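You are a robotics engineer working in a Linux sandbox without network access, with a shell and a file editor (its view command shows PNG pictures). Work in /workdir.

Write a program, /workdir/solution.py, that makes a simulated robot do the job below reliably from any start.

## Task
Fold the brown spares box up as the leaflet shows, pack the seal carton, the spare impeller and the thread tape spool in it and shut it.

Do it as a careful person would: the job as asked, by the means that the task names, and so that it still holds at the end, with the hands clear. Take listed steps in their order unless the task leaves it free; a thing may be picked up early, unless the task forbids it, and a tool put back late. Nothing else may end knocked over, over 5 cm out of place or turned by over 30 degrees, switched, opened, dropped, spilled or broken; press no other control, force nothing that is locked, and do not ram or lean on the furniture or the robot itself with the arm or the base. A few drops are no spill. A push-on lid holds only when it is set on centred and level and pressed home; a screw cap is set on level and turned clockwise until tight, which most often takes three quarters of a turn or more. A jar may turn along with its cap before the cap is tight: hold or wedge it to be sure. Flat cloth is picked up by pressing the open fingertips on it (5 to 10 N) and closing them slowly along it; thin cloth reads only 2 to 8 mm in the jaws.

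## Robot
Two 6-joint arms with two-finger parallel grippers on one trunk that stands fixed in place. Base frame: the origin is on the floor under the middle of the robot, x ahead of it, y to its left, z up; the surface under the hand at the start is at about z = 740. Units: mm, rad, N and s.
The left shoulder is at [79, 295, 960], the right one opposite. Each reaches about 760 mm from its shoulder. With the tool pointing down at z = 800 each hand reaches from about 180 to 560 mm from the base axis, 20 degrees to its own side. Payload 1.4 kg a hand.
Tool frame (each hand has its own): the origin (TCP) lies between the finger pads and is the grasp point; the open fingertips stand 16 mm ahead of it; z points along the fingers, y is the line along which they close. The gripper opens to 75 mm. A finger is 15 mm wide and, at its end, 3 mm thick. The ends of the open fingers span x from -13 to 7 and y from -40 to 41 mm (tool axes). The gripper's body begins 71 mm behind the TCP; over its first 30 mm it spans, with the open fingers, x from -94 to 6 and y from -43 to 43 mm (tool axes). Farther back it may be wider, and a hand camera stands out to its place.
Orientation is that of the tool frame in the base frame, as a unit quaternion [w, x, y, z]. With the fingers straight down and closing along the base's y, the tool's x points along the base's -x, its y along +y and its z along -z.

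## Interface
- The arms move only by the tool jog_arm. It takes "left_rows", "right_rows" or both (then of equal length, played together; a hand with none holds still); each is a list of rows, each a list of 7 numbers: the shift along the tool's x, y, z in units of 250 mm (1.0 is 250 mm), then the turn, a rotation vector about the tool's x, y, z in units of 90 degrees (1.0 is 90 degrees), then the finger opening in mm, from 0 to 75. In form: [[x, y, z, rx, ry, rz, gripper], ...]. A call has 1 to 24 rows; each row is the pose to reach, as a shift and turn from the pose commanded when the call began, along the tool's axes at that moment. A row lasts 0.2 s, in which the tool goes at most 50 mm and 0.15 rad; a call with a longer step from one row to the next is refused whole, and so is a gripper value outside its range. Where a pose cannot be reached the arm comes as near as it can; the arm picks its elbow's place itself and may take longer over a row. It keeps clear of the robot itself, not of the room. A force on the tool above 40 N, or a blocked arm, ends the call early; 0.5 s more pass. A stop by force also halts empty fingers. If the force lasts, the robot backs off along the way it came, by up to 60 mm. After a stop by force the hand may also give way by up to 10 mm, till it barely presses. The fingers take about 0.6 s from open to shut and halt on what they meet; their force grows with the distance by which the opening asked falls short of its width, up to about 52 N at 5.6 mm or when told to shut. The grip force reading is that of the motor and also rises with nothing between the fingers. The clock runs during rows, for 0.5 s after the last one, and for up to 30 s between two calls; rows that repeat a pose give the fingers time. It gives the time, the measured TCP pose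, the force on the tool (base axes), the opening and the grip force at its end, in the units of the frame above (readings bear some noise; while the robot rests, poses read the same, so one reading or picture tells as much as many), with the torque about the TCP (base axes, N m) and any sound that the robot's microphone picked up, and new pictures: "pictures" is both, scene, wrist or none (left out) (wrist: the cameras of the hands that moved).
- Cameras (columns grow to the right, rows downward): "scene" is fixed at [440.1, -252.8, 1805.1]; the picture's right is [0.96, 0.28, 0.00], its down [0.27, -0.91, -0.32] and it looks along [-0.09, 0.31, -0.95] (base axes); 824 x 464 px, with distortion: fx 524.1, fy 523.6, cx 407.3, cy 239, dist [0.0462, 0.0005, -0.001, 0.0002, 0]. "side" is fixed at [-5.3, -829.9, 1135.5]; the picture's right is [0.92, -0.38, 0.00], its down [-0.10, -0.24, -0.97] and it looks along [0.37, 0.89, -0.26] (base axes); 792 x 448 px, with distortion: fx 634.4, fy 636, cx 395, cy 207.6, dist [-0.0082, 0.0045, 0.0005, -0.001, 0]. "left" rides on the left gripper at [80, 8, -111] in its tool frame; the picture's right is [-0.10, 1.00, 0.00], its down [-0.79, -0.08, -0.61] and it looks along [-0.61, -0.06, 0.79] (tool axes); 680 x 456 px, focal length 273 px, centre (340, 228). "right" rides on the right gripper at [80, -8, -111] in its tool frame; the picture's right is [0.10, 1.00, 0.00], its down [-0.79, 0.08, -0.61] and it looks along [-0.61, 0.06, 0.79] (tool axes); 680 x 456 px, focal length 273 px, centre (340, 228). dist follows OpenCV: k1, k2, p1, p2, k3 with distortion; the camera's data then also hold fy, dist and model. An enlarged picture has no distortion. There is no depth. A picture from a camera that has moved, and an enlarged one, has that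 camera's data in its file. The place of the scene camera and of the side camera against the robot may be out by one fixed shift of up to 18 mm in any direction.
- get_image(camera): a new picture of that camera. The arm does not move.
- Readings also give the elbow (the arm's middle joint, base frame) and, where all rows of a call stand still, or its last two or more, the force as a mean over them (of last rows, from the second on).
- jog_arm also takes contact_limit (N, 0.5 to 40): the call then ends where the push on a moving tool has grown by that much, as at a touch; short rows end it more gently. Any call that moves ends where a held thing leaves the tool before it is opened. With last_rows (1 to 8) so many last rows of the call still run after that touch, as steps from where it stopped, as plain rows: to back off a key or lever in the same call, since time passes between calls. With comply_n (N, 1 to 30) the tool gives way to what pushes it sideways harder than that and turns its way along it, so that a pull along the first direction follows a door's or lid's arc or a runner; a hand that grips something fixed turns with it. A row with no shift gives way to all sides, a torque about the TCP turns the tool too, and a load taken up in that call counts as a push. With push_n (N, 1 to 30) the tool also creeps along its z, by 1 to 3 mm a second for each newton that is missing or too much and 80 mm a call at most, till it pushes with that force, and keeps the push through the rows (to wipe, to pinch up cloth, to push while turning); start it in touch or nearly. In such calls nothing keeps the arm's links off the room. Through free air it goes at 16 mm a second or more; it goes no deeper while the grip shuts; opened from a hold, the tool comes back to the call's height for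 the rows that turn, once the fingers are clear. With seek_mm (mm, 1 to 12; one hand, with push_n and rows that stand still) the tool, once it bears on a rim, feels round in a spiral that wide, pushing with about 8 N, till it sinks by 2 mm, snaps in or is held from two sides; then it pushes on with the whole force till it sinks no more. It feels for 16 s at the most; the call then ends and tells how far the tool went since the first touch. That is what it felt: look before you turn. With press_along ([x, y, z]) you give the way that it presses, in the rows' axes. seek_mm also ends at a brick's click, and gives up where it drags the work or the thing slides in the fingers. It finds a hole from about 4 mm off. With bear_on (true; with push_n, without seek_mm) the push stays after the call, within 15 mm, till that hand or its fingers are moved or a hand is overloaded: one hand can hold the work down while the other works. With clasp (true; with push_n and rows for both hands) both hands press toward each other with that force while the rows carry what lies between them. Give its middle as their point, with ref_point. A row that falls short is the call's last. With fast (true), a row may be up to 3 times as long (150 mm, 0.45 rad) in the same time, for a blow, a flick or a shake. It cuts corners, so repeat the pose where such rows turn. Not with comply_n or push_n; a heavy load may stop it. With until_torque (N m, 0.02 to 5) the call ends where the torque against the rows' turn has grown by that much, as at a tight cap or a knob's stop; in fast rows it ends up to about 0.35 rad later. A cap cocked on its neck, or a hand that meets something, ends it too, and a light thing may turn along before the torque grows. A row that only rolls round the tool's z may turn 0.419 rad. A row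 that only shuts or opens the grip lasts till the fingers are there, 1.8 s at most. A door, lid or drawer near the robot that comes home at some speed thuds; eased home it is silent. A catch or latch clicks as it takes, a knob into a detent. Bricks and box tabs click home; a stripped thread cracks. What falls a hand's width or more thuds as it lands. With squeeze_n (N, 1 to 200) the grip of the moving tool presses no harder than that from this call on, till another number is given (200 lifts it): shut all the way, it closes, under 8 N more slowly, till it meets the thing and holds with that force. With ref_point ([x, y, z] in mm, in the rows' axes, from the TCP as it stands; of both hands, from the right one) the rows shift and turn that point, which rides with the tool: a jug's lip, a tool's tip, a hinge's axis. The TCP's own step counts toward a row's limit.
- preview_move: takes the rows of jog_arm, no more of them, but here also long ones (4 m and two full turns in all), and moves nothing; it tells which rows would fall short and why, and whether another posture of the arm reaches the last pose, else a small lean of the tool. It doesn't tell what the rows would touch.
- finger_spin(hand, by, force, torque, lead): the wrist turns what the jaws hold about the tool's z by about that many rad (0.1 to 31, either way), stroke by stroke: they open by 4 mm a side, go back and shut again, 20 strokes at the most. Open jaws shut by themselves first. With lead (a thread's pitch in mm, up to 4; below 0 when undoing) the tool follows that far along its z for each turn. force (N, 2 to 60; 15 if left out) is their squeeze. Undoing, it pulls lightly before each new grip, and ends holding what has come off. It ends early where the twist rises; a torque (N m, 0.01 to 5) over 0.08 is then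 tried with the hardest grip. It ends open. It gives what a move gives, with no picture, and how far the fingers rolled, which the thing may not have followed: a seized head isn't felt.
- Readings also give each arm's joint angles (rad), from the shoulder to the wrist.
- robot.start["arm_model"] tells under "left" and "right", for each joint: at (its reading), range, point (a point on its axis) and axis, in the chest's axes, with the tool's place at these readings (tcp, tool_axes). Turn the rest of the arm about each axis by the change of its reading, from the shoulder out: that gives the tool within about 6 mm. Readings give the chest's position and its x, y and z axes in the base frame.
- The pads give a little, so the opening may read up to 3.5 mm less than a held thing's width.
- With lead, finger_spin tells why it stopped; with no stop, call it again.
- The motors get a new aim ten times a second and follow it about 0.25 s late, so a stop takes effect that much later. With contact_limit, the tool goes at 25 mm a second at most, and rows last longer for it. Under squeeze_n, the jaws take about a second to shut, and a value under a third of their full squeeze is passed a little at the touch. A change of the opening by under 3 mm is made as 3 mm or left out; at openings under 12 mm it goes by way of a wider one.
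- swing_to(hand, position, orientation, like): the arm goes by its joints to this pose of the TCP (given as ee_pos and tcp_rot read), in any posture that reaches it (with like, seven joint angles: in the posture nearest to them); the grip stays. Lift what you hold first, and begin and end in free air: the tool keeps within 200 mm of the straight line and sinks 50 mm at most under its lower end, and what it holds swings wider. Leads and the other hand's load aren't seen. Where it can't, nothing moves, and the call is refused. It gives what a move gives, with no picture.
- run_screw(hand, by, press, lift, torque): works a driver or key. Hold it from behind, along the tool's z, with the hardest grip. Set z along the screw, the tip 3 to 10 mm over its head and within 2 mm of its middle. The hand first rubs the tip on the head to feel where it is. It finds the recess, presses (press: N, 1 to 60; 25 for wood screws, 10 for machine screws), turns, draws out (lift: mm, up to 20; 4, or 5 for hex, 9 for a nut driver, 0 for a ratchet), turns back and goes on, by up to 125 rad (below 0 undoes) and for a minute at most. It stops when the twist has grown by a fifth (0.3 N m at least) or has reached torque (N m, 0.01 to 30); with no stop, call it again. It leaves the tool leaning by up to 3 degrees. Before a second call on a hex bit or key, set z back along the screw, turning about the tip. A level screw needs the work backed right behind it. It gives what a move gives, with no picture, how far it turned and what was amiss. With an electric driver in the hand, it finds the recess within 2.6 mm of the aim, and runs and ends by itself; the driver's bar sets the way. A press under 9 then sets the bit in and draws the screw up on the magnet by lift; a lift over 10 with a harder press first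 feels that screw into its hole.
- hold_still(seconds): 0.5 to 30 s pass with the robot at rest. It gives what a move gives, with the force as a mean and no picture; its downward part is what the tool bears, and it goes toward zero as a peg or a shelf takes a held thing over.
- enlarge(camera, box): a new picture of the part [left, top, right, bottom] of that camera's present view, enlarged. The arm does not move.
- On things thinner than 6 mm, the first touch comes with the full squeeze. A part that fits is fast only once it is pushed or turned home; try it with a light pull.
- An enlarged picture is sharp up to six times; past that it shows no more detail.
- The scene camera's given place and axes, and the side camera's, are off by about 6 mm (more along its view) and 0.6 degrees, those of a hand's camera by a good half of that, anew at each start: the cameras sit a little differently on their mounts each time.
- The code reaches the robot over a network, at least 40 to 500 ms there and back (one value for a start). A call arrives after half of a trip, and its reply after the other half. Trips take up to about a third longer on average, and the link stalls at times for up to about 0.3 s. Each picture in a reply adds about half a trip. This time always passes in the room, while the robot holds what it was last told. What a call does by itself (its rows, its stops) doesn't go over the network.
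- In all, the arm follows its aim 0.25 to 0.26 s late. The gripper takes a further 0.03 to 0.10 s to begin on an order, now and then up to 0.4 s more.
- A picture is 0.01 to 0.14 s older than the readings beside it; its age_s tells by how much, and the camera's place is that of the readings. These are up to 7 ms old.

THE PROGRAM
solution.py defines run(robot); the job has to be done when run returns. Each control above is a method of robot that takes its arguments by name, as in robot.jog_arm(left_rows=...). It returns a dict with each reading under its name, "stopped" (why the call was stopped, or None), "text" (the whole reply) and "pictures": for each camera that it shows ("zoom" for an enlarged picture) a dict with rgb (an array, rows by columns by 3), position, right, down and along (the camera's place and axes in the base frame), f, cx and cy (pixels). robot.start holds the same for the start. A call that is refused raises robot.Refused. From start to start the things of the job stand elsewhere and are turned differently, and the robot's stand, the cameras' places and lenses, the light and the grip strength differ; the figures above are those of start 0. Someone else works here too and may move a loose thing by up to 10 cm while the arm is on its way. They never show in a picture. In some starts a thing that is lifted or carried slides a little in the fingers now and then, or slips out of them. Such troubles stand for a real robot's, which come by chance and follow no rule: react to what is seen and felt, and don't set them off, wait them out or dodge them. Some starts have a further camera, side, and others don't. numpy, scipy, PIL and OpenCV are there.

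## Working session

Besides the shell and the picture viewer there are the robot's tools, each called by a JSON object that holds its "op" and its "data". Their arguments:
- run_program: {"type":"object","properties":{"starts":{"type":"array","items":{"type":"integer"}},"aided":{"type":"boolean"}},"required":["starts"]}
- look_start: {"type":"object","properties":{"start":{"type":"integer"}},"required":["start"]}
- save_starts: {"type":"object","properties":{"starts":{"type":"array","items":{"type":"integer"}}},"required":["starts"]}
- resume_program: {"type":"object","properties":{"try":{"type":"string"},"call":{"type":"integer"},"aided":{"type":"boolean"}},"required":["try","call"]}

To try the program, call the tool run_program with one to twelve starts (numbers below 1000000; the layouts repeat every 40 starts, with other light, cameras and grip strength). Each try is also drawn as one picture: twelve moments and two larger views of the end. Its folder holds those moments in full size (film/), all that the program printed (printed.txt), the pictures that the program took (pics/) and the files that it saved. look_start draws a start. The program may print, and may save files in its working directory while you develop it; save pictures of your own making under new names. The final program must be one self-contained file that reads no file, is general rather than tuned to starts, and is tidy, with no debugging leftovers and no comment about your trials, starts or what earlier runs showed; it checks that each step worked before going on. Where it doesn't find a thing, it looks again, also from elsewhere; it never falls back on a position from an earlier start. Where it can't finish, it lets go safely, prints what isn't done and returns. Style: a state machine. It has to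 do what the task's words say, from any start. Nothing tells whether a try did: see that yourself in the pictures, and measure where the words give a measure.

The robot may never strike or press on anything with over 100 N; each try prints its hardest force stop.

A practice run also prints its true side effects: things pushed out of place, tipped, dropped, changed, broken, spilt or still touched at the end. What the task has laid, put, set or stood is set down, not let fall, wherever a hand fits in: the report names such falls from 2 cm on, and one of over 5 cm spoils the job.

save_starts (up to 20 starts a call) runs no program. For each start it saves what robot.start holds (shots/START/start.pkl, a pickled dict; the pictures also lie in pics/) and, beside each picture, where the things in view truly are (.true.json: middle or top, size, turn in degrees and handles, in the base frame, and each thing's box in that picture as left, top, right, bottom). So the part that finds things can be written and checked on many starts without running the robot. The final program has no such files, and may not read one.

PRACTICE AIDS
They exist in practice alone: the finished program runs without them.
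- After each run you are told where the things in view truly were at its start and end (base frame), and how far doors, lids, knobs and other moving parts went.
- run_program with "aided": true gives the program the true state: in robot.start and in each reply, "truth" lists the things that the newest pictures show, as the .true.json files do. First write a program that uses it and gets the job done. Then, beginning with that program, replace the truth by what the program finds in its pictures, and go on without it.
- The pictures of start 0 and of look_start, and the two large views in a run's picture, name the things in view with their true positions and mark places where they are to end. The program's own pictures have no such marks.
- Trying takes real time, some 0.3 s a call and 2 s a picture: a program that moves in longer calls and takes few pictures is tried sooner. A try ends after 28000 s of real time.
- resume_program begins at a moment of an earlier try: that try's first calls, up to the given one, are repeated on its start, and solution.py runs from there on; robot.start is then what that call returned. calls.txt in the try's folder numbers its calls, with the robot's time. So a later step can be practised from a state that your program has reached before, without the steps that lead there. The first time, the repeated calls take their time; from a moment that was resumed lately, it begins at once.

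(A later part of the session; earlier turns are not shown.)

{"op": "run_program", "data": {"starts": [240,241,242,245,247,248,249,251,252,253,257,258], "aided": true}}

```text
start 240: the program ran to its end; ended at 1399 s after 731 calls; force stops 0; side effects: none; picture: runs/111_start240/film.png
truly, at the start (base frame, mm): brown spares box middle [345.0, 239.0, 741.0], turned 149.0 degrees; seal carton middle [472.0, -227.0, 752.0], turned -85.0 degrees; brown spares box inside top [344.0, 237.0, 743.0], turned 149.0 degrees; spare impeller middle [375.0, -80.0, 751.0], turned -164.0 degrees; thread tape spool middle [511.0, -104.0, 749.0], turned 95.0 degrees; brown spares box back wall middle [297.0, 157.0, 741.0], turned to -0.0 degrees (shut 90.0, open 0.0); brown spares box left side middle [443.0, 180.0, 741.0], turned to -0.0 degrees (shut 90.0, open 0.0); brown spares box left back ear middle [396.0, 101.0, 741.0], turned to 0.0 degrees (shut 90.0, open 0.0); brown spares box front wall middle [393.0, 320.0, 741.0], turned to -0.0 degrees (shut 90.0, open 0.0); brown spares box lid middle [252.0, 81.0, 741.0], turned to -0.0 degrees (shut 90.0, open 0.0); brown spares box right side middle [247.0, 297.0, 741.0], turned to -0.0 degrees (shut 90.0, open 0.0); brown spares box right back ear middle [200.0, 217.0, 741.0], turned to 0.0 degrees (shut 90.0, open 0.0); brown spares box left front ear middle [490.0, 260.0, 741.0], turned to -0.0 degrees (shut 90.0, open 0.0); brown spares box left lid wing middle [338.0, 26.0, 741.0], turned to 0.0 degrees (shut 90.0, open 0.0); brown spares box wall top middle [409.0, 346.0, 741.0], turned to -0.0 degrees (shut 90.0, open 0.0); brown spares box right lid wing middle [162.0, 130.0, 741.0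], turned to 0.0 degrees (shut 90.0, open 0.0)
truly, at the end (base frame, mm): brown spares box back wall middle [375.0, 147.0, 769.0], turned to 87.8 degrees (shut 90.0, open 0.0); brown spares box left lid wing middle [293.0, 83.0, 774.0], turned to 88.2 degrees (shut 90.0, open 0.0); brown spares box lid middle [375.0, 87.0, 795.0], turned to 94.0 degrees (shut 90.0, open 0.0); leaflet middle [644.0, 335.0, 873.0], turned -79.0 degrees; brown spares box left side middle [289.0, 78.0, 769.0], turned to 89.7 degrees (shut 90.0, open 0.0)
truly, parts that move: brown spares box back wall turns from 90 (shut) to 0 (open) degrees: -0 at the start, -1.2 to 90.4 on the way, 87.8 at the end; brown spares box left side turns from 90 (shut) to 0 (open) degrees: -0 at the start, -0 to 148.2 on the way, 89.7 at the end; brown spares box left back ear turns from 90 (shut) to 0 (open) degrees: 0 at the start, -27.8 to 148.6 on the way, 89.5 at the end; brown spares box front wall turns from 90 (shut) to 0 (open) degrees: -0 at the start, -3.7 to 90.4 on the way, 89.6 at the end; brown spares box lid turns from 90 (shut) to 0 (open) degrees: -0 at the start, -2 to 94 on the way, 94 at the end; brown spares box right side turns from 90 (shut) to 0 (open) degrees: -0 at the start, -0 to 146.6 on the way, 89.7 at the end; brown spares box right back ear turns from 90 (shut) to 0 (open) degrees: 0 at the start, -24.1 to 147.5 on the way, 89.5 at the end; brown spares box left front ear turns from 90 (shut) to 0 (open) degrees: -0 at the start, -27.8 to 148.5 on the way, 89.6 at the end
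The box is folded, packed and shut.

start 241: the program ran to its end; ended at 1634 s after 787 calls; force stops 0; side effects: none; picture: runs/111_start241/film.png
truly, at the start (base frame, mm): brown spares box middle [460.0, 70.0, 741.0], turned 3.0 degrees; seal carton middle [306.0, -259.0, 752.0], turned -40.0 degrees; brown spares box inside top [460.0, 72.0, 743.0], turned 3.0 degrees; spare impeller middle [434.0, -185.0, 751.0], turned -19.0 degrees; thread tape spool middle [574.0, -170.0, 749.0], turned -33.0 degrees; brown spares box left side middle [346.0, 65.0, 741.0], turned to -0.0 degrees (shut 90.0, open 0.0); brown spares box left back ear middle [342.0, 158.0, 741.0], turned to 0.0 degrees (shut 90.0, open 0.0); brown spares box left front ear middle [350.0, -27.0, 741.0], turned to -0.0 degrees (shut 90.0, open 0.0); brown spares box back wall middle [456.0, 165.0, 741.0], turned to -0.0 degrees (shut 90.0, open 0.0); brown spares box left lid wing middle [349.0, 252.0, 741.0], turned to 0.0 degrees (shut 90.0, open 0.0); brown spares box front wall middle [464.0, -24.0, 741.0], turned to -0.0 degrees (shut 90.0, open 0.0); brown spares box inner wall middle [467.0, -85.0, 741.0], turned to -0.0 degrees (shut 90.0, open 0.0); brown spares box wall top middle [466.0, -55.0, 741.0], turned to -0.0 degrees (shut 90.0, open 0.0); brown spares box lid middle [452.0, 254.0, 741.0], turned to -0.0 degrees (shut 90.0, open 0.0); brown spares box right side middle [574.0, 76.0, 741.0], turned to -0.0 degrees (shut 90.0, open 0.0); brown spares box right back ear middle [570.0, 168.0, 741.0], turned to 0.0 degrees (shut 90.0, open 0.0)
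truly, at the end (base frame, mm): brown spares box back wall middle [370.0, 178.0, 769.0], turned to 87.8 degrees (shut 90.0, open 0.0); brown spares box left lid wing middle [295.0, 107.0, 773.0], turned to 88.2 degrees (shut 90.0, open 0.0); brown spares box lid middle [377.0, 118.0, 794.0], turned to 94.6 degrees (shut 90.0, open 0.0); brown spares box left side middle [291.0, 102.0, 769.0], turned to 89.7 degrees (shut 90.0, open 0.0)
truly, parts that move: brown spares box left side turns from 90 (shut) to 0 (open) degrees: -0 at the start, -0 to 145.8 on the way, 89.7 at the end; brown spares box left back ear turns from 90 (shut) to 0 (open) degrees: 0 at the start, -22.1 to 147.5 on the way, 89.5 at the end; brown spares box left front ear turns from 90 (shut) to 0 (open) degrees: -0 at the start, -21.9 to 147.2 on the way, 89.6 at the end; brown spares box back wall turns from 90 (shut) to 0 (open) degrees: -0 at the start, -0.8 to 90.5 on the way, 87.8 at the end; brown spares box left lid wing turns from 90 (shut) to 0 (open) degrees: 0 at the start, 0 to 148.3 on the way, 88.2 at the end; brown spares box front wall turns from 90 (shut) to 0 (open) degrees: -0 at the start, -1.8 to 90.4 on the way, 89.6 at the end; brown spares box inner wall turns from 90 (shut) to 0 (open) degrees: -0 at the start, -0.1 to 105.7 on the way, 99 at the end; brown spares box wall top turns from 90 (shut) to 0 (open) degrees: -0 at the start, -1.7 to 97.8 on the way, 80.1 at the end
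The box is folded, packed and shut.

start 242: the program ran to its end; ended at 1719 s after 759 calls; force stops 0; side effects: none; picture: runs/111_start242/film.png
truly, at the start (base frame, mm): brown spares box middle [474.0, 76.0, 741.0], turned 25.0 degrees; seal carton middle [387.0, -149.0, 752.0], turned 52.0 degrees; brown spares box inside top [473.0, 78.0, 743.0], turned 25.0 degrees; spare impeller middle [560.0, -182.0, 751.0], turned 113.0 degrees; thread tape spool middle [431.0, -344.0, 749.0], turned 14.0 degrees; brown spares box left back ear middle [332.0, 113.0, 742.0], turned to 0.0 degrees (shut 90.0, open 0.0); brown spares box left side middle [370.0, 29.0, 741.0], turned to 0.0 degrees (shut 90.0, open 0.0); brown spares box left lid wing middle [303.0, 203.0, 742.0], turned to 0.0 degrees (shut 90.0, open 0.0); brown spares box back wall middle [435.0, 162.0, 742.0], turned to 0.0 degrees (shut 90.0, open 0.0); brown spares box lid middle [398.0, 243.0, 742.0], turned to -0.0 degrees (shut 90.0, open 0.0); brown spares box left front ear middle [409.0, -55.0, 741.0], turned to 0.0 degrees (shut 90.0, open 0.0); brown spares box front wall middle [513.0, -9.0, 741.0], turned to -0.0 degrees (shut 90.0, open 0.0); brown spares box lid flap middle [363.0, 320.0, 741.0], turned to 0.0 degrees (shut 90.0, open 0.0); brown spares box right back ear middle [539.0, 208.0, 741.0], turned to 0.0 degrees (shut 90.0, open 0.0); brown spares box wall top middle [526.0, -37.0, 741.0], turned to 0.0 degrees (shut 90.0, open 0.0); brown spares box right lid wing middle [490.0, 288.0, 742.0], turned to 0.0 degrees (shut 90.0, open 0.0)
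truly, at the end (base frame, mm): brown spares box middle [402.0, 42.0, 741.0], turned -159.0 degrees; seal carton middle [447.0, 71.0, 755.0], turned 111.0 degrees; brown spares box inside top [403.0, 41.0, 743.0], turned -159.0 degrees; spare impeller middle [415.0, 21.0, 754.0], turned -45.0 degrees; thread tape spool middle [357.0, 39.0, 752.0], turned 124.0 degrees; brown spares box wall top middle [380.0, 101.0, 797.0], turned to 79.3 degrees (shut 90.0, open 0.0); brown spares box front wall middle [378.0, 105.0, 769.0], turned to 89.6 degrees (shut 90.0, open 0.0); brown spares box inner wall middle [381.0, 98.0, 771.0], turned to 99.8 degrees (shut 90.0, open 0.0)
truly, parts that move: brown spares box left back ear turns from 90 (shut) to 0 (open) degrees: 0 at the start, -22.1 to 147.9 on the way, 90 at the end; brown spares box left side turns from 90 (shut) to 0 (open) degrees: 0 at the start, 0 to 145.8 on the way, 88.7 at the end; brown spares box left lid wing turns from 90 (shut) to 0 (open) degrees: 0 at the start, 0 to 148.6 on the way, 88.4 at the end; brown spares box back wall turns from 90 (shut) to 0 (open) degrees: 0 at the start, -1.1 to 90.4 on the way, 87.8 at the end; brown spares box lid turns from 90 (shut) to 0 (open) degrees: -0 at the start, -3.1 to 94.6 on the way, 94.6 at the end; brown spares box left front ear turns from 90 (shut) to 0 (open) degrees: 0 at the start, -21.8 to 147.9 on the way, 89.6 at the end; brown spares box front wall turns from 90 (shut) to 0 (open) degrees: -0 at the start, -0.8 to 90.4 on the way, 89.6 at the end; brown spares box lid flap turns from 90 (shut) to 0 (open) degrees: 0 at the start, 0 to 122.5 on the way, 85.2 at the end
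The box is folded, packed and shut.

start 245: the program ran to its end; ended at 1796 s after 831 calls; force stops 0; side effects: none; picture: runs/111_start245/film.png
truly, at the start (base frame, mm): brown spares box middle [397.0, -76.0, 741.0], turned -30.0 degrees; seal carton middle [563.0, -234.0, 752.0], turned -163.0 degrees; brown spares box inside top [398.0, -75.0, 743.0], turned -30.0 degrees; spare impeller middle [564.0, -323.0, 751.0], turned 50.0 degrees; thread tape spool middle [379.0, -316.0, 749.0], turned -14.0 degrees; brown spares box left side middle [298.0, -19.0, 741.0], turned to -0.0 degrees (shut 90.0, open 0.0); brown spares box left back ear middle [345.0, 61.0, 741.0], turned to 0.0 degrees (shut 90.0, open 0.0); brown spares box inner wall middle [320.0, -211.0, 741.0], turned to -0.0 degrees (shut 90.0, open 0.0); brown spares box left front ear middle [252.0, -99.0, 741.0], turned to -0.0 degrees (shut 90.0, open 0.0); brown spares box wall top middle [335.0, -184.0, 741.0], turned to -0.0 degrees (shut 90.0, open 0.0); brown spares box front wall middle [350.0, -158.0, 741.0], turned to -0.0 degrees (shut 90.0, open 0.0); brown spares box left lid wing middle [402.0, 136.0, 741.0], turned to 0.0 degrees (shut 90.0, open 0.0); brown spares box back wall middle [444.0, 6.0, 741.0], turned to -0.0 degrees (shut 90.0, open 0.0); brown spares box right front ear middle [450.0, -213.0, 741.0], turned to -0.0 degrees (shut 90.0, open 0.0); brown spares box lid middle [489.0, 83.0, 741.0], turned to -0.0 degrees (shut 90.0, open 0.0); brown spares box right side middle [496.0, -133.0, 741.0], turned to -0.0 degrees (shut 90.0, open 0.0)
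truly, at the end (base frame, mm): brown spares box middle [370.0, -2.0, 741.0], turned -166.0 degrees; seal carton middle [419.0, 18.0, 755.0], turned -76.0 degrees; brown spares box inside top [371.0, -4.0, 743.0], turned -166.0 degrees; spare impeller middle [384.0, -28.0, 754.0], turned -131.0 degrees; thread tape spool middle [328.0, -3.0, 752.0], turned 77.0 degrees; brown spares box wall top middle [355.0, 60.0, 797.0], turned to 79.5 degrees (shut 90.0, open 0.0); brown spares box front wall middle [355.0, 63.0, 769.0], turned to 89.6 degrees (shut 90.0, open 0.0)
truly, parts that move: brown spares box left side turns from 90 (shut) to 0 (open) degrees: -0 at the start, -0 to 146.1 on the way, 89.7 at the end; brown spares box left back ear turns from 90 (shut) to 0 (open) degrees: 0 at the start, -23 to 147.1 on the way, 90 at the end; brown spares box inner wall turns from 90 (shut) to 0 (open) degrees: -0 at the start, -0.3 to 109.3 on the way, 99.7 at the end; brown spares box left front ear turns from 90 (shut) to 0 (open) degrees: -0 at the start, -22.7 to 147.9 on the way, 89.6 at the end; brown spares box wall top turns from 90 (shut) to 0 (open) degrees: -0 at the start, -1.3 to 97.5 on the way, 79.5 at the end; brown spares box front wall turns from 90 (shut) to 0 (open) degrees: -0 at the start, -2.4 to 90.5 on the way, 89.6 at the end; brown spares box left lid wing turns from 90 (shut) to 0 (open) degrees: 0 at the start, 0 to 149.8 on the way, 88.7 at the end; brown spares box back wall turns from 90 (shut) to 0 (open) degrees: -0 at the start, -1.9 to 90.4 on the way, 87.8 at the end
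While folding the wings and the flap: a move was stopped: out of reach.
The box is folded, packed and shut.

start 247: the program ran to its end; ended at 2175 s after 964 calls; force stops 0; side effects: none; picture: runs/111_start247/film.png
truly, at the start (base frame, mm): brown spares box middle [479.0, 142.0, 741.0], turned -1.0 degrees; seal carton middle [356.0, -176.0, 752.0], turned -174.0 degrees; brown spares box inside top [479.0, 144.0, 743.0], turned -1.0 degrees; spare impeller middle [417.0, -258.0, 751.0], turned 35.0 degrees; thread tape spool middle [559.0, -146.0, 749.0], turned 149.0 degrees; brown spares box left side middle [365.0, 143.0, 741.0], turned to -0.0 degrees (shut 90.0, open 0.0); brown spares box left front ear middle [364.0, 51.0, 741.0], turned to -0.0 degrees (shut 90.0, open 0.0); brown spares box left back ear middle [366.0, 236.0, 741.0], turned to 0.0 degrees (shut 90.0, open 0.0); brown spares box front wall middle [478.0, 48.0, 741.0], turned to -0.0 degrees (shut 90.0, open 0.0); brown spares box wall top middle [478.0, 17.0, 741.0], turned to -0.0 degrees (shut 90.0, open 0.0); brown spares box inner wall middle [478.0, -13.0, 741.0], turned to -0.0 degrees (shut 90.0, open 0.0); brown spares box back wall middle [480.0, 236.0, 741.0], turned to -0.0 degrees (shut 90.0, open 0.0); brown spares box left lid wing middle [379.0, 329.0, 741.0], turned to 0.0 degrees (shut 90.0, open 0.0); brown spares box lid middle [481.0, 325.0, 741.0], turned to -0.0 degrees (shut 90.0, open 0.0); brown spares box right side middle [593.0, 141.0, 741.0], turned to -0.0 degrees (shut 90.0, open 0.0); brown spares box right front ear middle [592.0, 49.0, 741.0], turned to -0.0 degrees (shut 90.0, open 0.0)
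truly, at the end (base frame, mm): brown spares box middle [415.0, 23.0, 741.0], turned -160.0 degrees; brown spares box wall top middle [393.0, 83.0, 797.0], turned to 79.6 degrees (shut 90.0, open 0.0); brown spares box lid flap middle [397.0, 73.0, 807.0], turned to 95.0 degrees (shut 90.0, open 0.0); brown spares box front wall middle [392.0, 86.0, 769.0], turned to 89.6 degrees (shut 90.0, open 0.0)
truly, parts that move: brown spares box left side turns from 90 (shut) to 0 (open) degrees: -0 at the start, -0 to 146 on the way, 89.3 at the end; brown spares box left front ear turns from 90 (shut) to 0 (open) degrees: -0 at the start, -22.4 to 148 on the way, 89.6 at the end; brown spares box left back ear turns from 90 (shut) to 0 (open) degrees: 0 at the start, -22.7 to 147.9 on the way, 90 at the end; brown spares box front wall turns from 90 (shut) to 0 (open) degrees: -0 at the start, -1.1 to 90.4 on the way, 89.6 at the end; brown spares box wall top turns from 90 (shut) to 0 (open) degrees: -0 at the start, -1.3 to 97.1 on the way, 79.6 at the end; brown spares box inner wall turns from 90 (shut) to 0 (open) degrees: -0 at the start, -0 to 109.6 on the way, 99.5 at the end; brown spares box back wall turns from 90 (shut) to 0 (open) degrees: -0 at the start, -1.5 to 90.4 on the way, 86.4 at the end; brown spares box left lid wing turns from 90 (shut) to 0 (open) degrees: 0 at the start, 0 to 148.7 on the way, 87.9 at the end
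While standing the sides up: the box does not look as expected.
While shutting the lid: the box leaves the hand no room.
The box is folded, packed and shut.

start 248: the program ran to its end; ended at 532 s after 212 calls; force stops 0; side effects: none; picture: runs/111_start248/film.png
truly, at the start (base frame, mm): brown spares box middle [289.0, 144.0, 741.0], turned -2.0 degrees; seal carton middle [404.0, -82.0, 752.0], turned -87.0 degrees; brown spares box inside top [289.0, 146.0, 743.0], turned -2.0 degrees; spare impeller middle [283.0, -108.0, 751.0], turned 29.0 degrees; thread tape spool middle [533.0, -61.0, 749.0], turned 134.0 degrees; brown spares box right side middle [403.0, 139.0, 741.0], turned to -0.0 degrees (shut 90.0, open 0.0); brown spares box right back ear middle [407.0, 231.0, 741.0], turned to 0.0 degrees (shut 90.0, open 0.0); brown spares box back wall middle [293.0, 238.0, 741.0], turned to -0.0 degrees (shut 90.0, open 0.0); brown spares box right front ear middle [399.0, 46.0, 741.0], turned to -0.0 degrees (shut 90.0, open 0.0); brown spares box front wall middle [285.0, 50.0, 741.0], turned to -0.0 degrees (shut 90.0, open 0.0); brown spares box right lid wing middle [400.0, 326.0, 741.0], turned to 0.0 degrees (shut 90.0, open 0.0); brown spares box lid middle [297.0, 327.0, 741.0], turned to -0.0 degrees (shut 90.0, open 0.0); brown spares box inner wall middle [283.0, -12.0, 741.0], turned to -0.0 degrees (shut 90.0, open 0.0); brown spares box wall top middle [284.0, 19.0, 741.0], turned to -0.0 degrees (shut 90.0, open 0.0); brown spares box left side middle [175.0, 149.0, 741.0], turned to -0.0 degrees (shut 90.0, open 0.0); brown spares box left back ear middle [179.0, 241.0, 741.0], turned to 0.0 degrees (shut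 90.0, open 0.0)
truly, at the end (base frame, mm): brown spares box middle [242.0, 140.0, 742.0], turned -5.0 degrees; seal carton middle [404.0, -82.0, 752.0], turned -87.0 degrees; brown spares box inside top [242.0, 141.0, 743.0], turned -5.0 degrees; spare impeller middle [283.0, -108.0, 751.0], turned 29.0 degrees; thread tape spool middle [533.0, -61.0, 749.0], turned 134.0 degrees; brown spares box lid flap middle [264.0, 406.0, 741.0], turned to 0.0 degrees (shut 90.0, open 0.0); brown spares box lid middle [257.0, 322.0, 741.0], turned to 0.0 degrees (shut 90.0, open 0.0); brown spares box left lid wing middle [156.0, 334.0, 742.0], turned to 0.1 degrees (shut 90.0, open 0.0); brown spares box right lid wing middle [360.0, 317.0, 742.0], turned to 0.1 degrees (shut 90.0, open 0.0); brown spares box back wall middle [250.0, 234.0, 742.0], turned to -0.0 degrees (shut 90.0, open 0.0); brown spares box right back ear middle [351.0, 224.0, 765.0], turned to 0.1 degrees (shut 90.0, open 0.0); brown spares box left back ear middle [136.0, 241.0, 742.0], turned to 0.1 degrees (shut 90.0, open 0.0); brown spares box right side middle [343.0, 131.0, 765.0], turned to 57.8 degrees (shut 90.0, open 0.0); brown spares box left side middle [128.0, 149.0, 742.0], turned to 0.6 degrees (shut 90.0, open 0.0); leaflet middle [605.0, 262.0, 873.0], turned -84.0 degrees
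truly, parts that move: brown spares box right side turns from 90 (shut) to 0 (open) degrees: -0 at the start, -0 to 101.4 on the way, 57.8 at the end; brown spares box right back ear turns from 90 (shut) to 0 (open) degrees: 0 at the start, 0 to 0.1 on the way, 0.1 at the end; brown spares box back wall turns from 90 (shut) to 0 (open) degrees: -0 at the start, -0.3 to 0.1 on the way, -0 at the end; brown spares box right front ear turns from 90 (shut) to 0 (open) degrees: -0 at the start, -0 to 0.1 on the way, 0.1 at the end; brown spares box front wall turns from 90 (shut) to 0 (open) degrees: -0 at the start, -0 to 0.3 on the way, 0.1 at the end; brown spares box right lid wing turns from 90 (shut) to 0 (open) degrees: 0 at the start, 0 to 0.1 on the way, 0.1 at the end; brown spares box lid turns from 90 (shut) to 0 (open) degrees: -0 at the start, -0.1 to 0.1 on the way, 0 at the end; brown spares box inner wall turns from 90 (shut) to 0 (open) degrees: -0 at the start, -0 to -0 on the way, -0 at the end
While standing the sides up: the side is not between the fingers.
While standing the sides up: the box has been moved.
While standing the sides up: the box does not look as expected.
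While standing the sides up: the box does not look as expected.
While standing the sides up: the box does not look as expected.
While standing the sides up: the box does not look as expected.
While standing the sides up: the box does not look as expected.
While standing the sides up: the box does not look as expected.
Not done: standing the sides up; turning the back ears in; turning the front ears in; rolling the front wall o

start 249: the program ran to its end; ended at 1823 s after 784 calls; force stops 0; side effects: none; picture: runs/111_start249/film.png
truly, at the start (base frame, mm): brown spares box middle [478.0, -11.0, 741.0], turned -10.0 degrees; seal carton middle [544.0, -282.0, 752.0], turned 18.0 degrees; brown spares box inside top [478.0, -9.0, 743.0], turned -10.0 degrees; spare impeller middle [428.0, -281.0, 751.0], turned -50.0 degrees; thread tape spool middle [641.0, -167.0, 749.0], turned -95.0 degrees; brown spares box left side middle [366.0, 10.0, 741.0], turned to -0.0 degrees (shut 90.0, open 0.0); brown spares box left back ear middle [382.0, 101.0, 741.0], turned to 0.0 degrees (shut 90.0, open 0.0); brown spares box inner wall middle [450.0, -164.0, 741.0], turned to -0.0 degrees (shut 90.0, open 0.0); brown spares box left front ear middle [349.0, -81.0, 741.0], turned to -0.0 degrees (shut 90.0, open 0.0); brown spares box wall top middle [456.0, -134.0, 741.0], turned to -0.0 degrees (shut 90.0, open 0.0); brown spares box left lid wing middle [410.0, 191.0, 741.0], turned to 0.0 degrees (shut 90.0, open 0.0); brown spares box front wall middle [461.0, -103.0, 741.0], turned to -0.0 degrees (shut 90.0, open 0.0); brown spares box back wall middle [495.0, 82.0, 741.0], turned to -0.0 degrees (shut 90.0, open 0.0); brown spares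 box lid middle [511.0, 170.0, 741.0], turned to -0.0 degrees (shut 90.0, open 0.0); brown spares box right front ear middle [574.0, -122.0, 741.0], turned to -0.0 degrees (shut 90.0, open 0.0); brown spares box lid flap middle [526.0, 253.0, 741.0], turned to -0.0 degrees (shut 90.0, open 0.0)
truly, at the end (base frame, mm): brown spares box middle [399.0, 66.0, 741.0], turned 2.0 degrees; brown spares box back wall middle [397.0, 133.0, 769.0], turned to 88.3 degrees (shut 90.0, open 0.0); brown spares box left lid wing middle [316.0, 68.0, 773.0], turned to 88.1 degrees (shut 90.0, open 0.0); brown spares box left side middle [312.0, 63.0, 769.0], turned to 89.7 degrees (shut 90.0, open 0.0); brown spares box lid middle [399.0, 73.0, 793.0], turned to 94.8 degrees (shut 90.0, open 0.0)
truly, parts that move: brown spares box left side turns from 90 (shut) to 0 (open) degrees: -0 at the start, -0 to 145.7 on the way, 89.7 at the end; brown spares box left back ear turns from 90 (shut) to 0 (open) degrees: 0 at the start, -21.7 to 147.8 on the way, 89.5 at the end; brown spares box inner wall turns from 90 (shut) to 0 (open) degrees: -0 at the start, -0.3 to 100.1 on the way, 98.2 at the end; brown spares box left front ear turns from 90 (shut) to 0 (open) degrees: -0 at the start, -21.5 to 147.5 on the way, 89.6 at the end; brown spares box wall top turns from 90 (shut) to 0 (open) degrees: -0 at the start, -1.7 to 97.9 on the way, 80.9 at the end; brown spares box left lid wing turns from 90 (shut) to 0 (open) degrees: 0 at the start, 0 to 148 on the way, 88.1 at the end; brown spares box front wall turns from 90 (shut) to 0 (open) degrees: -0 at the start, -1.8 to 90.5 on the way, 89.6 at the end; brown spares box back wall turns from 90 (shut) to 0 (open) degrees: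 -0 at the start, -1.2 to 90.4 on the way, 88.3 at the end
The box is folded, packed and shut.

start 251: the program ran to its end; ended at 1780 s after 810 calls; force stops 0; side effects: none; picture: runs/111_start251/film.png
truly, at the start (base frame, mm): brown spares box middle [313.0, 235.0, 741.0], turned 0.0 degrees; seal carton middle [301.0, -77.0, 752.0], turned -96.0 degrees; brown spares box inside top [313.0, 237.0, 743.0], turned 0.0 degrees; spare impeller middle [355.0, -182.0, 751.0], turned 112.0 degrees; thread tape spool middle [480.0, -58.0, 749.0], turned -35.0 degrees; brown spares box right side middle [427.0, 234.0, 741.0], turned to -0.0 degrees (shut 90.0, open 0.0); brown spares box right front ear middle [426.0, 142.0, 741.0], turned to -0.0 degrees (shut 90.0, open 0.0); brown spares box right back ear middle [428.0, 327.0, 741.0], turned to 0.0 degrees (shut 90.0, open 0.0); brown spares box front wall middle [312.0, 141.0, 741.0], turned to -0.0 degrees (shut 90.0, open 0.0); brown spares box back wall middle [314.0, 330.0, 741.0], turned to -0.0 degrees (shut 90.0, open 0.0); brown spares box wall top middle [312.0, 110.0, 741.0], turned to -0.0 degrees (shut 90.0, open 0.0); brown spares box inner wall middle [311.0, 80.0, 741.0], turned to -0.0 degrees (shut 90.0, open 0.0); brown spares box left side middle [199.0, 236.0, 741.0], turned to -0.0 degrees (shut 90.0, open 0.0); brown spares box right lid wing middle [417.0, 421.0, 741.0], turned to 0.0 degrees (shut 90.0, open 0.0); brown spares box lid middle [314.0, 419.0, 741.0], turned to -0.0 degrees (shut 90.0, open 0.0); brown spares box left front ear middle [198.0, 144.0, 741.0], turned to -0.0 degrees (shut 90.0, open 0.0)
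truly, at the end (base frame, mm): brown spares box back wall middle [386.0, 356.0, 769.0], turned to 87.8 degrees (shut 90.0, open 0.0); brown spares box lid middle [425.0, 310.0, 794.0], turned to 94.6 degrees (shut 90.0, open 0.0); brown spares box left lid wing middle [364.0, 255.0, 773.0], turned to 89.0 degrees (shut 90.0, open 0.0); brown spares box left side middle [363.0, 248.0, 769.0], turned to 89.7 degrees (shut 90.0, open 0.0); brown spares box right side middle [496.0, 360.0, 769.0], turned to 89.8 degrees (shut 90.0, open 0.0); brown spares box wall top middle [471.0, 256.0, 797.0], turned to 79.6 degrees (shut 90.0, open 0.0); brown spares box lid flap middle [465.0, 262.0, 768.0], turned to 85.2 degrees (shut 90.0, open 0.0); brown spares box inner wall middle [468.0, 259.0, 771.0], turned to 99.6 degrees (shut 90.0, open 0.0); brown spares box front wall middle [473.0, 253.0, 769.0], turned to 89.6 degrees (shut 90.0, open 0.0)
truly, parts that move: brown spares box right side turns from 90 (shut) to 0 (open) degrees: -0 at the start, -0 to 149.1 on the way, 89.8 at the end; brown spares box right front ear turns from 90 (shut) to 0 (open) degrees: -0 at the start, -30.8 to 147.7 on the way, 89.6 at the end; brown spares box right back ear turns from 90 (shut) to 0 (open) degrees: 0 at the start, -31.2 to 148.1 on the way, 89.5 at the end; brown spares box front wall turns from 90 (shut) to 0 (open) degrees: -0 at the start, -0.6 to 90.5 on the way, 89.6 at the end; brown spares box back wall turns from 90 (shut) to 0 (open) degrees: -0 at the start, -0.7 to 90.4 on the way, 87.8 at the end; brown spares box wall top turns from 90 (shut) to 0 (open) degrees: -0 at the start, -1.8 to 97.7 on the way, 79.6 at the end; brown spares box inner wall turns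 from 90 (shut) to 0 (open) degrees: -0 at the start, -0 to 109.7 on the way, 99.6 at the end; brown spares box left side turns from 90 (shut) to 0 (open) degrees: -0 at the start, -0 to 145.1 on the way, 89.7 at the end
The box is folded, packed and shut.

start 252: the program ran to its end; ended at 2021 s after 906 calls; force stops 0; side effects: none; picture: runs/111_start252/film.png
truly, at the start (base frame, mm): brown spares box middle [494.0, 212.0, 741.0], turned -156.0 degrees; seal carton middle [372.0, -157.0, 752.0], turned -131.0 degrees; brown spares box inside top [495.0, 210.0, 743.0], turned -156.0 degrees; spare impeller middle [493.0, -242.0, 751.0], turned 109.0 degrees; thread tape spool middle [380.0, -46.0, 749.0], turned 3.0 degrees; brown spares box right side middle [389.0, 166.0, 741.0], turned to -0.0 degrees (shut 90.0, open 0.0); brown spares box right front ear middle [353.0, 251.0, 741.0], turned to -0.0 degrees (shut 90.0, open 0.0); brown spares box right lid wing middle [475.0, 0.0, 741.0], turned to 0.0 degrees (shut 90.0, open 0.0); brown spares box right back ear middle [427.0, 81.0, 741.0], turned to 0.0 degrees (shut 90.0, open 0.0); brown spares box front wall middle [456.0, 298.0, 741.0], turned to -0.0 degrees (shut 90.0, open 0.0); brown spares box wall top middle [444.0, 326.0, 741.0], turned to -0.0 degrees (shut 90.0, open 0.0); brown spares box back wall middle [532.0, 125.0, 741.0], turned to -0.0 degrees (shut 90.0, open 0.0); brown spares box inner wall middle [432.0, 354.0, 741.0], turned to -0.0 degrees (shut 90.0, open 0.0); brown spares box lid middle [567.0, 44.0, 741.0], turned to -0.0 degrees (shut 90.0, open 0.0); brown spares box lid flap middle [601.0, -34.0, 741.0], turned to -0.0 degrees (shut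 90.0, open 0.0); brown spares box left side middle [599.0, 257.0, 741.0], turned to -0.0 degrees (shut 90.0, open 0.0)
truly, at the end (base frame, mm): brown spares box middle [422.0, 271.0, 741.0], turned 15.0 degrees; brown spares box left back ear middle [350.0, 317.0, 769.0], turned to 89.5 degrees (shut 90.0, open 0.0); brown spares box back wall middle [404.0, 336.0, 769.0], turned to 87.8 degrees (shut 90.0, open 0.0); brown spares box left lid wing middle [341.0, 254.0, 773.0], turned to 88.4 degrees (shut 90.0, open 0.0); brown spares box left side middle [339.0, 248.0, 769.0], turned to 89.7 degrees (shut 90.0, open 0.0); brown spares box lid middle [420.0, 278.0, 794.0], turned to 94.5 degrees (shut 90.0, open 0.0); brown spares box wall top middle [439.0, 210.0, 797.0], turned to 79.2 degrees (shut 90.0, open 0.0); brown spares box lid flap middle [437.0, 218.0, 768.0], turned to 85.3 degrees (shut 90.0, open 0.0); brown spares box inner wall middle [438.0, 214.0, 771.0], turned to 99.9 degrees (shut 90.0, open 0.0); brown spares box right side middle [506.0, 294.0, 769.0], turned to 89.7 degrees (shut 90.0, open 0.0); brown spares box front wall middle [440.0, 207.0, 769.0], turned to 89.6 degrees (shut 90.0, open 0.0)
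truly, parts that move: brown spares box right side turns from 90 (shut) to 0 (open) degrees: -0 at the start, -0 to 147.5 on the way, 89.7 at the end; brown spares box right front ear turns from 90 (shut) to 0 (open) degrees: -0 at the start, -26.7 to 147.1 on the way, 89.6 at the end; brown spares box right lid wing turns from 90 (shut) to 0 (open) degrees: 0 at the start, 0 to 147.2 on the way, 88.1 at the end; brown spares box right back ear turns from 90 (shut) to 0 (open) degrees: 0 at the start, -27 to 147.8 on the way, 89.5 at the end; brown spares box front wall turns from 90 (shut) to 0 (open) degrees: -0 at the start, -1 to 90.4 on the way, 89.6 at the end; brown spares box wall top turns from 90 (shut) to 0 (open) degrees: -0 at the start, -1.4 to 96.4 on the way, 79.2 at the end; brown spares box back wall turns from 90 (shut) to 0 (open) degrees: -0 at the start, -1.3 to 90.4 on the way, 87.8 at the end; brown spares box inner wall turns from 90 (shut) to 0 (open) degrees: -0 at the start, -0.1 to 109.4 on the way, 99.9 at the end
While standing the sides up: the left hand cannot reach [322. 225. 784.].
While rolling the front wall over the ears: a move was stopped: stopped in row 4 (right hand): the arm was blo
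While folding the wings and the flap: a move was stopped: out of reach.
While folding the wings and the flap: a move was stopped: out of reach.
The box is folded, packed and shut.

start 253: the program ran to its end; ended at 1781 s after 785 calls; force stops 0; side effects: none; picture: runs/111_start253/film.png
truly, at the start (base frame, mm): brown spares box middle [406.0, 45.0, 741.0], turned 13.0 degrees; seal carton middle [405.0, -351.0, 752.0], turned 149.0 degrees; brown spares box inside top [406.0, 47.0, 743.0], turned 13.0 degrees; spare impeller middle [544.0, -158.0, 751.0], turned 3.0 degrees; thread tape spool middle [392.0, -239.0, 749.0], turned 73.0 degrees; brown spares box left side middle [295.0, 19.0, 741.0], turned to -0.0 degrees (shut 90.0, open 0.0); brown spares box left back ear middle [274.0, 109.0, 741.0], turned to 0.0 degrees (shut 90.0, open 0.0); brown spares box left front ear middle [317.0, -71.0, 741.0], turned to -0.0 degrees (shut 90.0, open 0.0); brown spares box inner wall middle [442.0, -106.0, 741.0], turned to -0.0 degrees (shut 90.0, open 0.0); brown spares box wall top middle [435.0, -77.0, 741.0], turned to -0.0 degrees (shut 90.0, open 0.0); brown spares box back wall middle [385.0, 137.0, 741.0], turned to -0.0 degrees (shut 90.0, open 0.0); brown spares box left lid wing middle [264.0, 203.0, 741.0], turned to 0.0 degrees (shut 90.0, open 0.0); brown spares box front wall middle [428.0, -47.0, 741.0], turned to -0.0 degrees (shut 90.0, open 0.0); brown spares box lid middle [364.0, 224.0, 741.0], turned to -0.0 degrees (shut 90.0, open 0.0); brown spares box right side middle [517.0, 71.0, 741.0], turned to -0.0 degrees (shut 90.0, open 0.0); brown spares box right back ear middle [496.0, 161.0, 741.0], turned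 to 0.0 degrees (shut 90.0, open 0.0)
truly, at the end (base frame, mm): brown spares box back wall middle [384.0, 113.0, 769.0], turned to 87.9 degrees (shut 90.0, open 0.0)
truly, parts that move: brown spares box left side turns from 90 (shut) to 0 (open) degrees: -0 at the start, -0 to 146.8 on the way, 89.8 at the end; brown spares box left back ear turns from 90 (shut) to 0 (open) degrees: 0 at the start, -24.8 to 148.7 on the way, 89.6 at the end; brown spares box left front ear turns from 90 (shut) to 0 (open) degrees: -0 at the start, -24.5 to 148.1 on the way, 89.6 at the end; brown spares box inner wall turns from 90 (shut) to 0 (open) degrees: -0 at the start, -0 to 108.6 on the way, 99.1 at the end; brown spares box wall top turns from 90 (shut) to 0 (open) degrees: -0 at the start, -1.4 to 97.5 on the way, 80 at the end; brown spares box back wall turns from 90 (shut) to 0 (open) degrees: -0 at the start, -2 to 90.4 on the way, 87.9 at the end; brown spares box left lid wing turns from 90 (shut) to 0 (open) degrees: 0 at the start, 0 to 149.6 on the way, 88.1 at the end; brown spares box front wall turns from 90 (shut) to 0 (open) degrees: -0 at the start, -2 to 90.5 on the way, 89.6 at the end
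While folding the wings and the flap: panel LW is not between the fingers.
The box is folded, packed and shut.

start 257: the program ran to its end; ended at 1765 s after 886 calls; force stops 0; side effects: none; picture: runs/111_start257/film.png
truly, at the start (base frame, mm): brown spares box middle [501.0, 168.0, 741.0], turned 6.0 degrees; seal carton middle [492.0, -160.0, 752.0], turned -97.0 degrees; brown spares box inside top [501.0, 170.0, 743.0], turned 6.0 degrees; spare impeller middle [474.0, -79.0, 751.0], turned -96.0 degrees; thread tape spool middle [711.0, -24.0, 749.0], turned -173.0 degrees; brown spares box left back ear middle [379.0, 249.0, 741.0], turned to 0.0 degrees (shut 90.0, open 0.0); brown spares box left side middle [388.0, 157.0, 741.0], turned to -0.0 degrees (shut 90.0, open 0.0); brown spares box left lid wing middle [381.0, 344.0, 741.0], turned to 0.0 degrees (shut 90.0, open 0.0); brown spares box left front ear middle [397.0, 65.0, 741.0], turned to -0.0 degrees (shut 90.0, open 0.0); brown spares box back wall middle [492.0, 262.0, 741.0], turned to -0.0 degrees (shut 90.0, open 0.0); brown spares box lid middle [484.0, 351.0, 741.0], turned to -0.0 degrees (shut 90.0, open 0.0); brown spares box front wall middle [511.0, 75.0, 741.0], turned to -0.0 degrees (shut 90.0, open 0.0); brown spares box inner wall middle [517.0, 14.0, 741.0], turned to -0.0 degrees (shut 90.0, open 0.0); brown spares box wall top middle [514.0, 44.0, 741.0], turned to -0.0 degrees (shut 90.0, open 0.0); brown spares box lid flap middle [475.0, 435.0, 741.0], turned to -0.0 degrees (shut 90.0, open 0.0); brown spares box right back ear middle [606.0, 272.0, 741.0], turned to 0.0 degrees (shut 90.0, open 0.0)
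truly, at the end (base frame, mm): brown spares box middle [420.0, -40.0, 741.0], turned -175.0 degrees; seal carton middle [477.0, -24.0, 755.0], turned 94.0 degrees; brown spares box inside top [420.0, -42.0, 743.0], turned -175.0 degrees; spare impeller middle [427.0, -59.0, 754.0], turned -79.0 degrees; thread tape spool middle [376.0, -26.0, 752.0], turned -54.0 degrees; brown spares box right back ear middle [368.0, -108.0, 769.0], turned to 89.5 degrees (shut 90.0, open 0.0)
truly, parts that move: brown spares box left back ear turns from 90 (shut) to 0 (open) degrees: 0 at the start, -24 to 147.8 on the way, 89.5 at the end; brown spares box left side turns from 90 (shut) to 0 (open) degrees: -0 at the start, -0 to 146.5 on the way, 88.7 at the end; brown spares box left lid wing turns from 90 (shut) to 0 (open) degrees: 0 at the start, 0 to 148.4 on the way, 88.3 at the end; brown spares box left front ear turns from 90 (shut) to 0 (open) degrees: -0 at the start, -23.8 to 148.2 on the way, 89.6 at the end; brown spares box back wall turns from 90 (shut) to 0 (open) degrees: -0 at the start, -1.3 to 90.4 on the way, 88.5 at the end; brown spares box lid turns from 90 (shut) to 0 (open) degrees: -0 at the start, -2.6 to 94.5 on the way, 94.5 at the end; brown spares box front wall turns from 90 (shut) to 0 (open) degrees: -0 at the start, -2.1 to 90.5 on the way, 89.6 at the end; brown spares box inner wall turns from 90 (shut) to 0 (open) degrees: -0 at the start, -0.4 to 102.9 on the way, 98.7 at the end
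The box is folded, packed and shut.

start 258: the program ran to its end; ended at 1645 s after 855 calls; force stops 0; side effects: none; picture: runs/111_start258/film.png
truly, at the start (base frame, mm): brown spares box middle [421.0, 259.0, 741.0], turned -4.0 degrees; seal carton middle [406.0, 10.0, 752.0], turned 30.0 degrees; brown spares box inside top [421.0, 261.0, 743.0], turned -4.0 degrees; spare impeller middle [557.0, -11.0, 751.0], turned -172.0 degrees; thread tape spool middle [622.0, -150.0, 749.0], turned 175.0 degrees; brown spares box left side middle [307.0, 267.0, 741.0], turned to -0.0 degrees (shut 90.0, open 0.0); brown spares box left front ear middle [300.0, 175.0, 741.0], turned to -0.0 degrees (shut 90.0, open 0.0); brown spares box left back ear middle [314.0, 360.0, 741.0], turned to 0.0 degrees (shut 90.0, open 0.0); brown spares box front wall middle [414.0, 165.0, 741.0], turned to -0.0 degrees (shut 90.0, open 0.0); brown spares box wall top middle [411.0, 134.0, 741.0], turned to -0.0 degrees (shut 90.0, open 0.0); brown spares box back wall middle [428.0, 353.0, 741.0], turned to -0.0 degrees (shut 90.0, open 0.0); brown spares box inner wall middle [409.0, 104.0, 741.0], turned to -0.0 degrees (shut 90.0, open 0.0); brown spares box left lid wing middle [332.0, 452.0, 741.0], turned to 0.0 degrees (shut 90.0, open 0.0); brown spares box right side middle [534.0, 250.0, 741.0], turned to -0.0 degrees (shut 90.0, open 0.0); brown spares box lid middle [434.0, 442.0, 741.0], turned to -0.0 degrees (shut 90.0, open 0.0); brown spares box right front ear middle [527.0, 158.0, 741.0], turned to -0.0 degrees (shut 90.0, open 0.0)
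truly, at the end (base frame, mm): brown spares box left back ear middle [369.0, 90.0, 769.0], turned to 89.5 degrees (shut 90.0, open 0.0); brown spares box back wall middle [426.0, 91.0, 769.0], turned to 87.9 degrees (shut 90.0, open 0.0)
truly, parts that move: brown spares box left side turns from 90 (shut) to 0 (open) degrees: -0 at the start, -0 to 146.1 on the way, 89.8 at the end; brown spares box left front ear turns from 90 (shut) to 0 (open) degrees: -0 at the start, -22.6 to 147.7 on the way, 89.6 at the end; brown spares box left back ear turns from 90 (shut) to 0 (open) degrees: 0 at the start, -22.9 to 147.8 on the way, 89.5 at the end; brown spares box front wall turns from 90 (shut) to 0 (open) degrees: -0 at the start, -3.2 to 90.4 on the way, 89.6 at the end; brown spares box wall top turns from 90 (shut) to 0 (open) degrees: -0 at the start, -1.3 to 97.8 on the way, 79.3 at the end; brown spares box back wall turns from 90 (shut) to 0 (open) degrees: -0 at the start, -2.2 to 90.5 on the way, 87.9 at the end; brown spares box inner wall turns from 90 (shut) to 0 (open) degrees: -0 at the start, -0 to 109.5 on the way, 99.8 at the end; brown spares box left lid wing turns from 90 (shut) to 0 (open) degrees: 0 at the start, 0 to 149.5 on the way, 88.9 at the end
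While standing the sides up: the box does not look as expected.
The box is folded, packed and shut.
```

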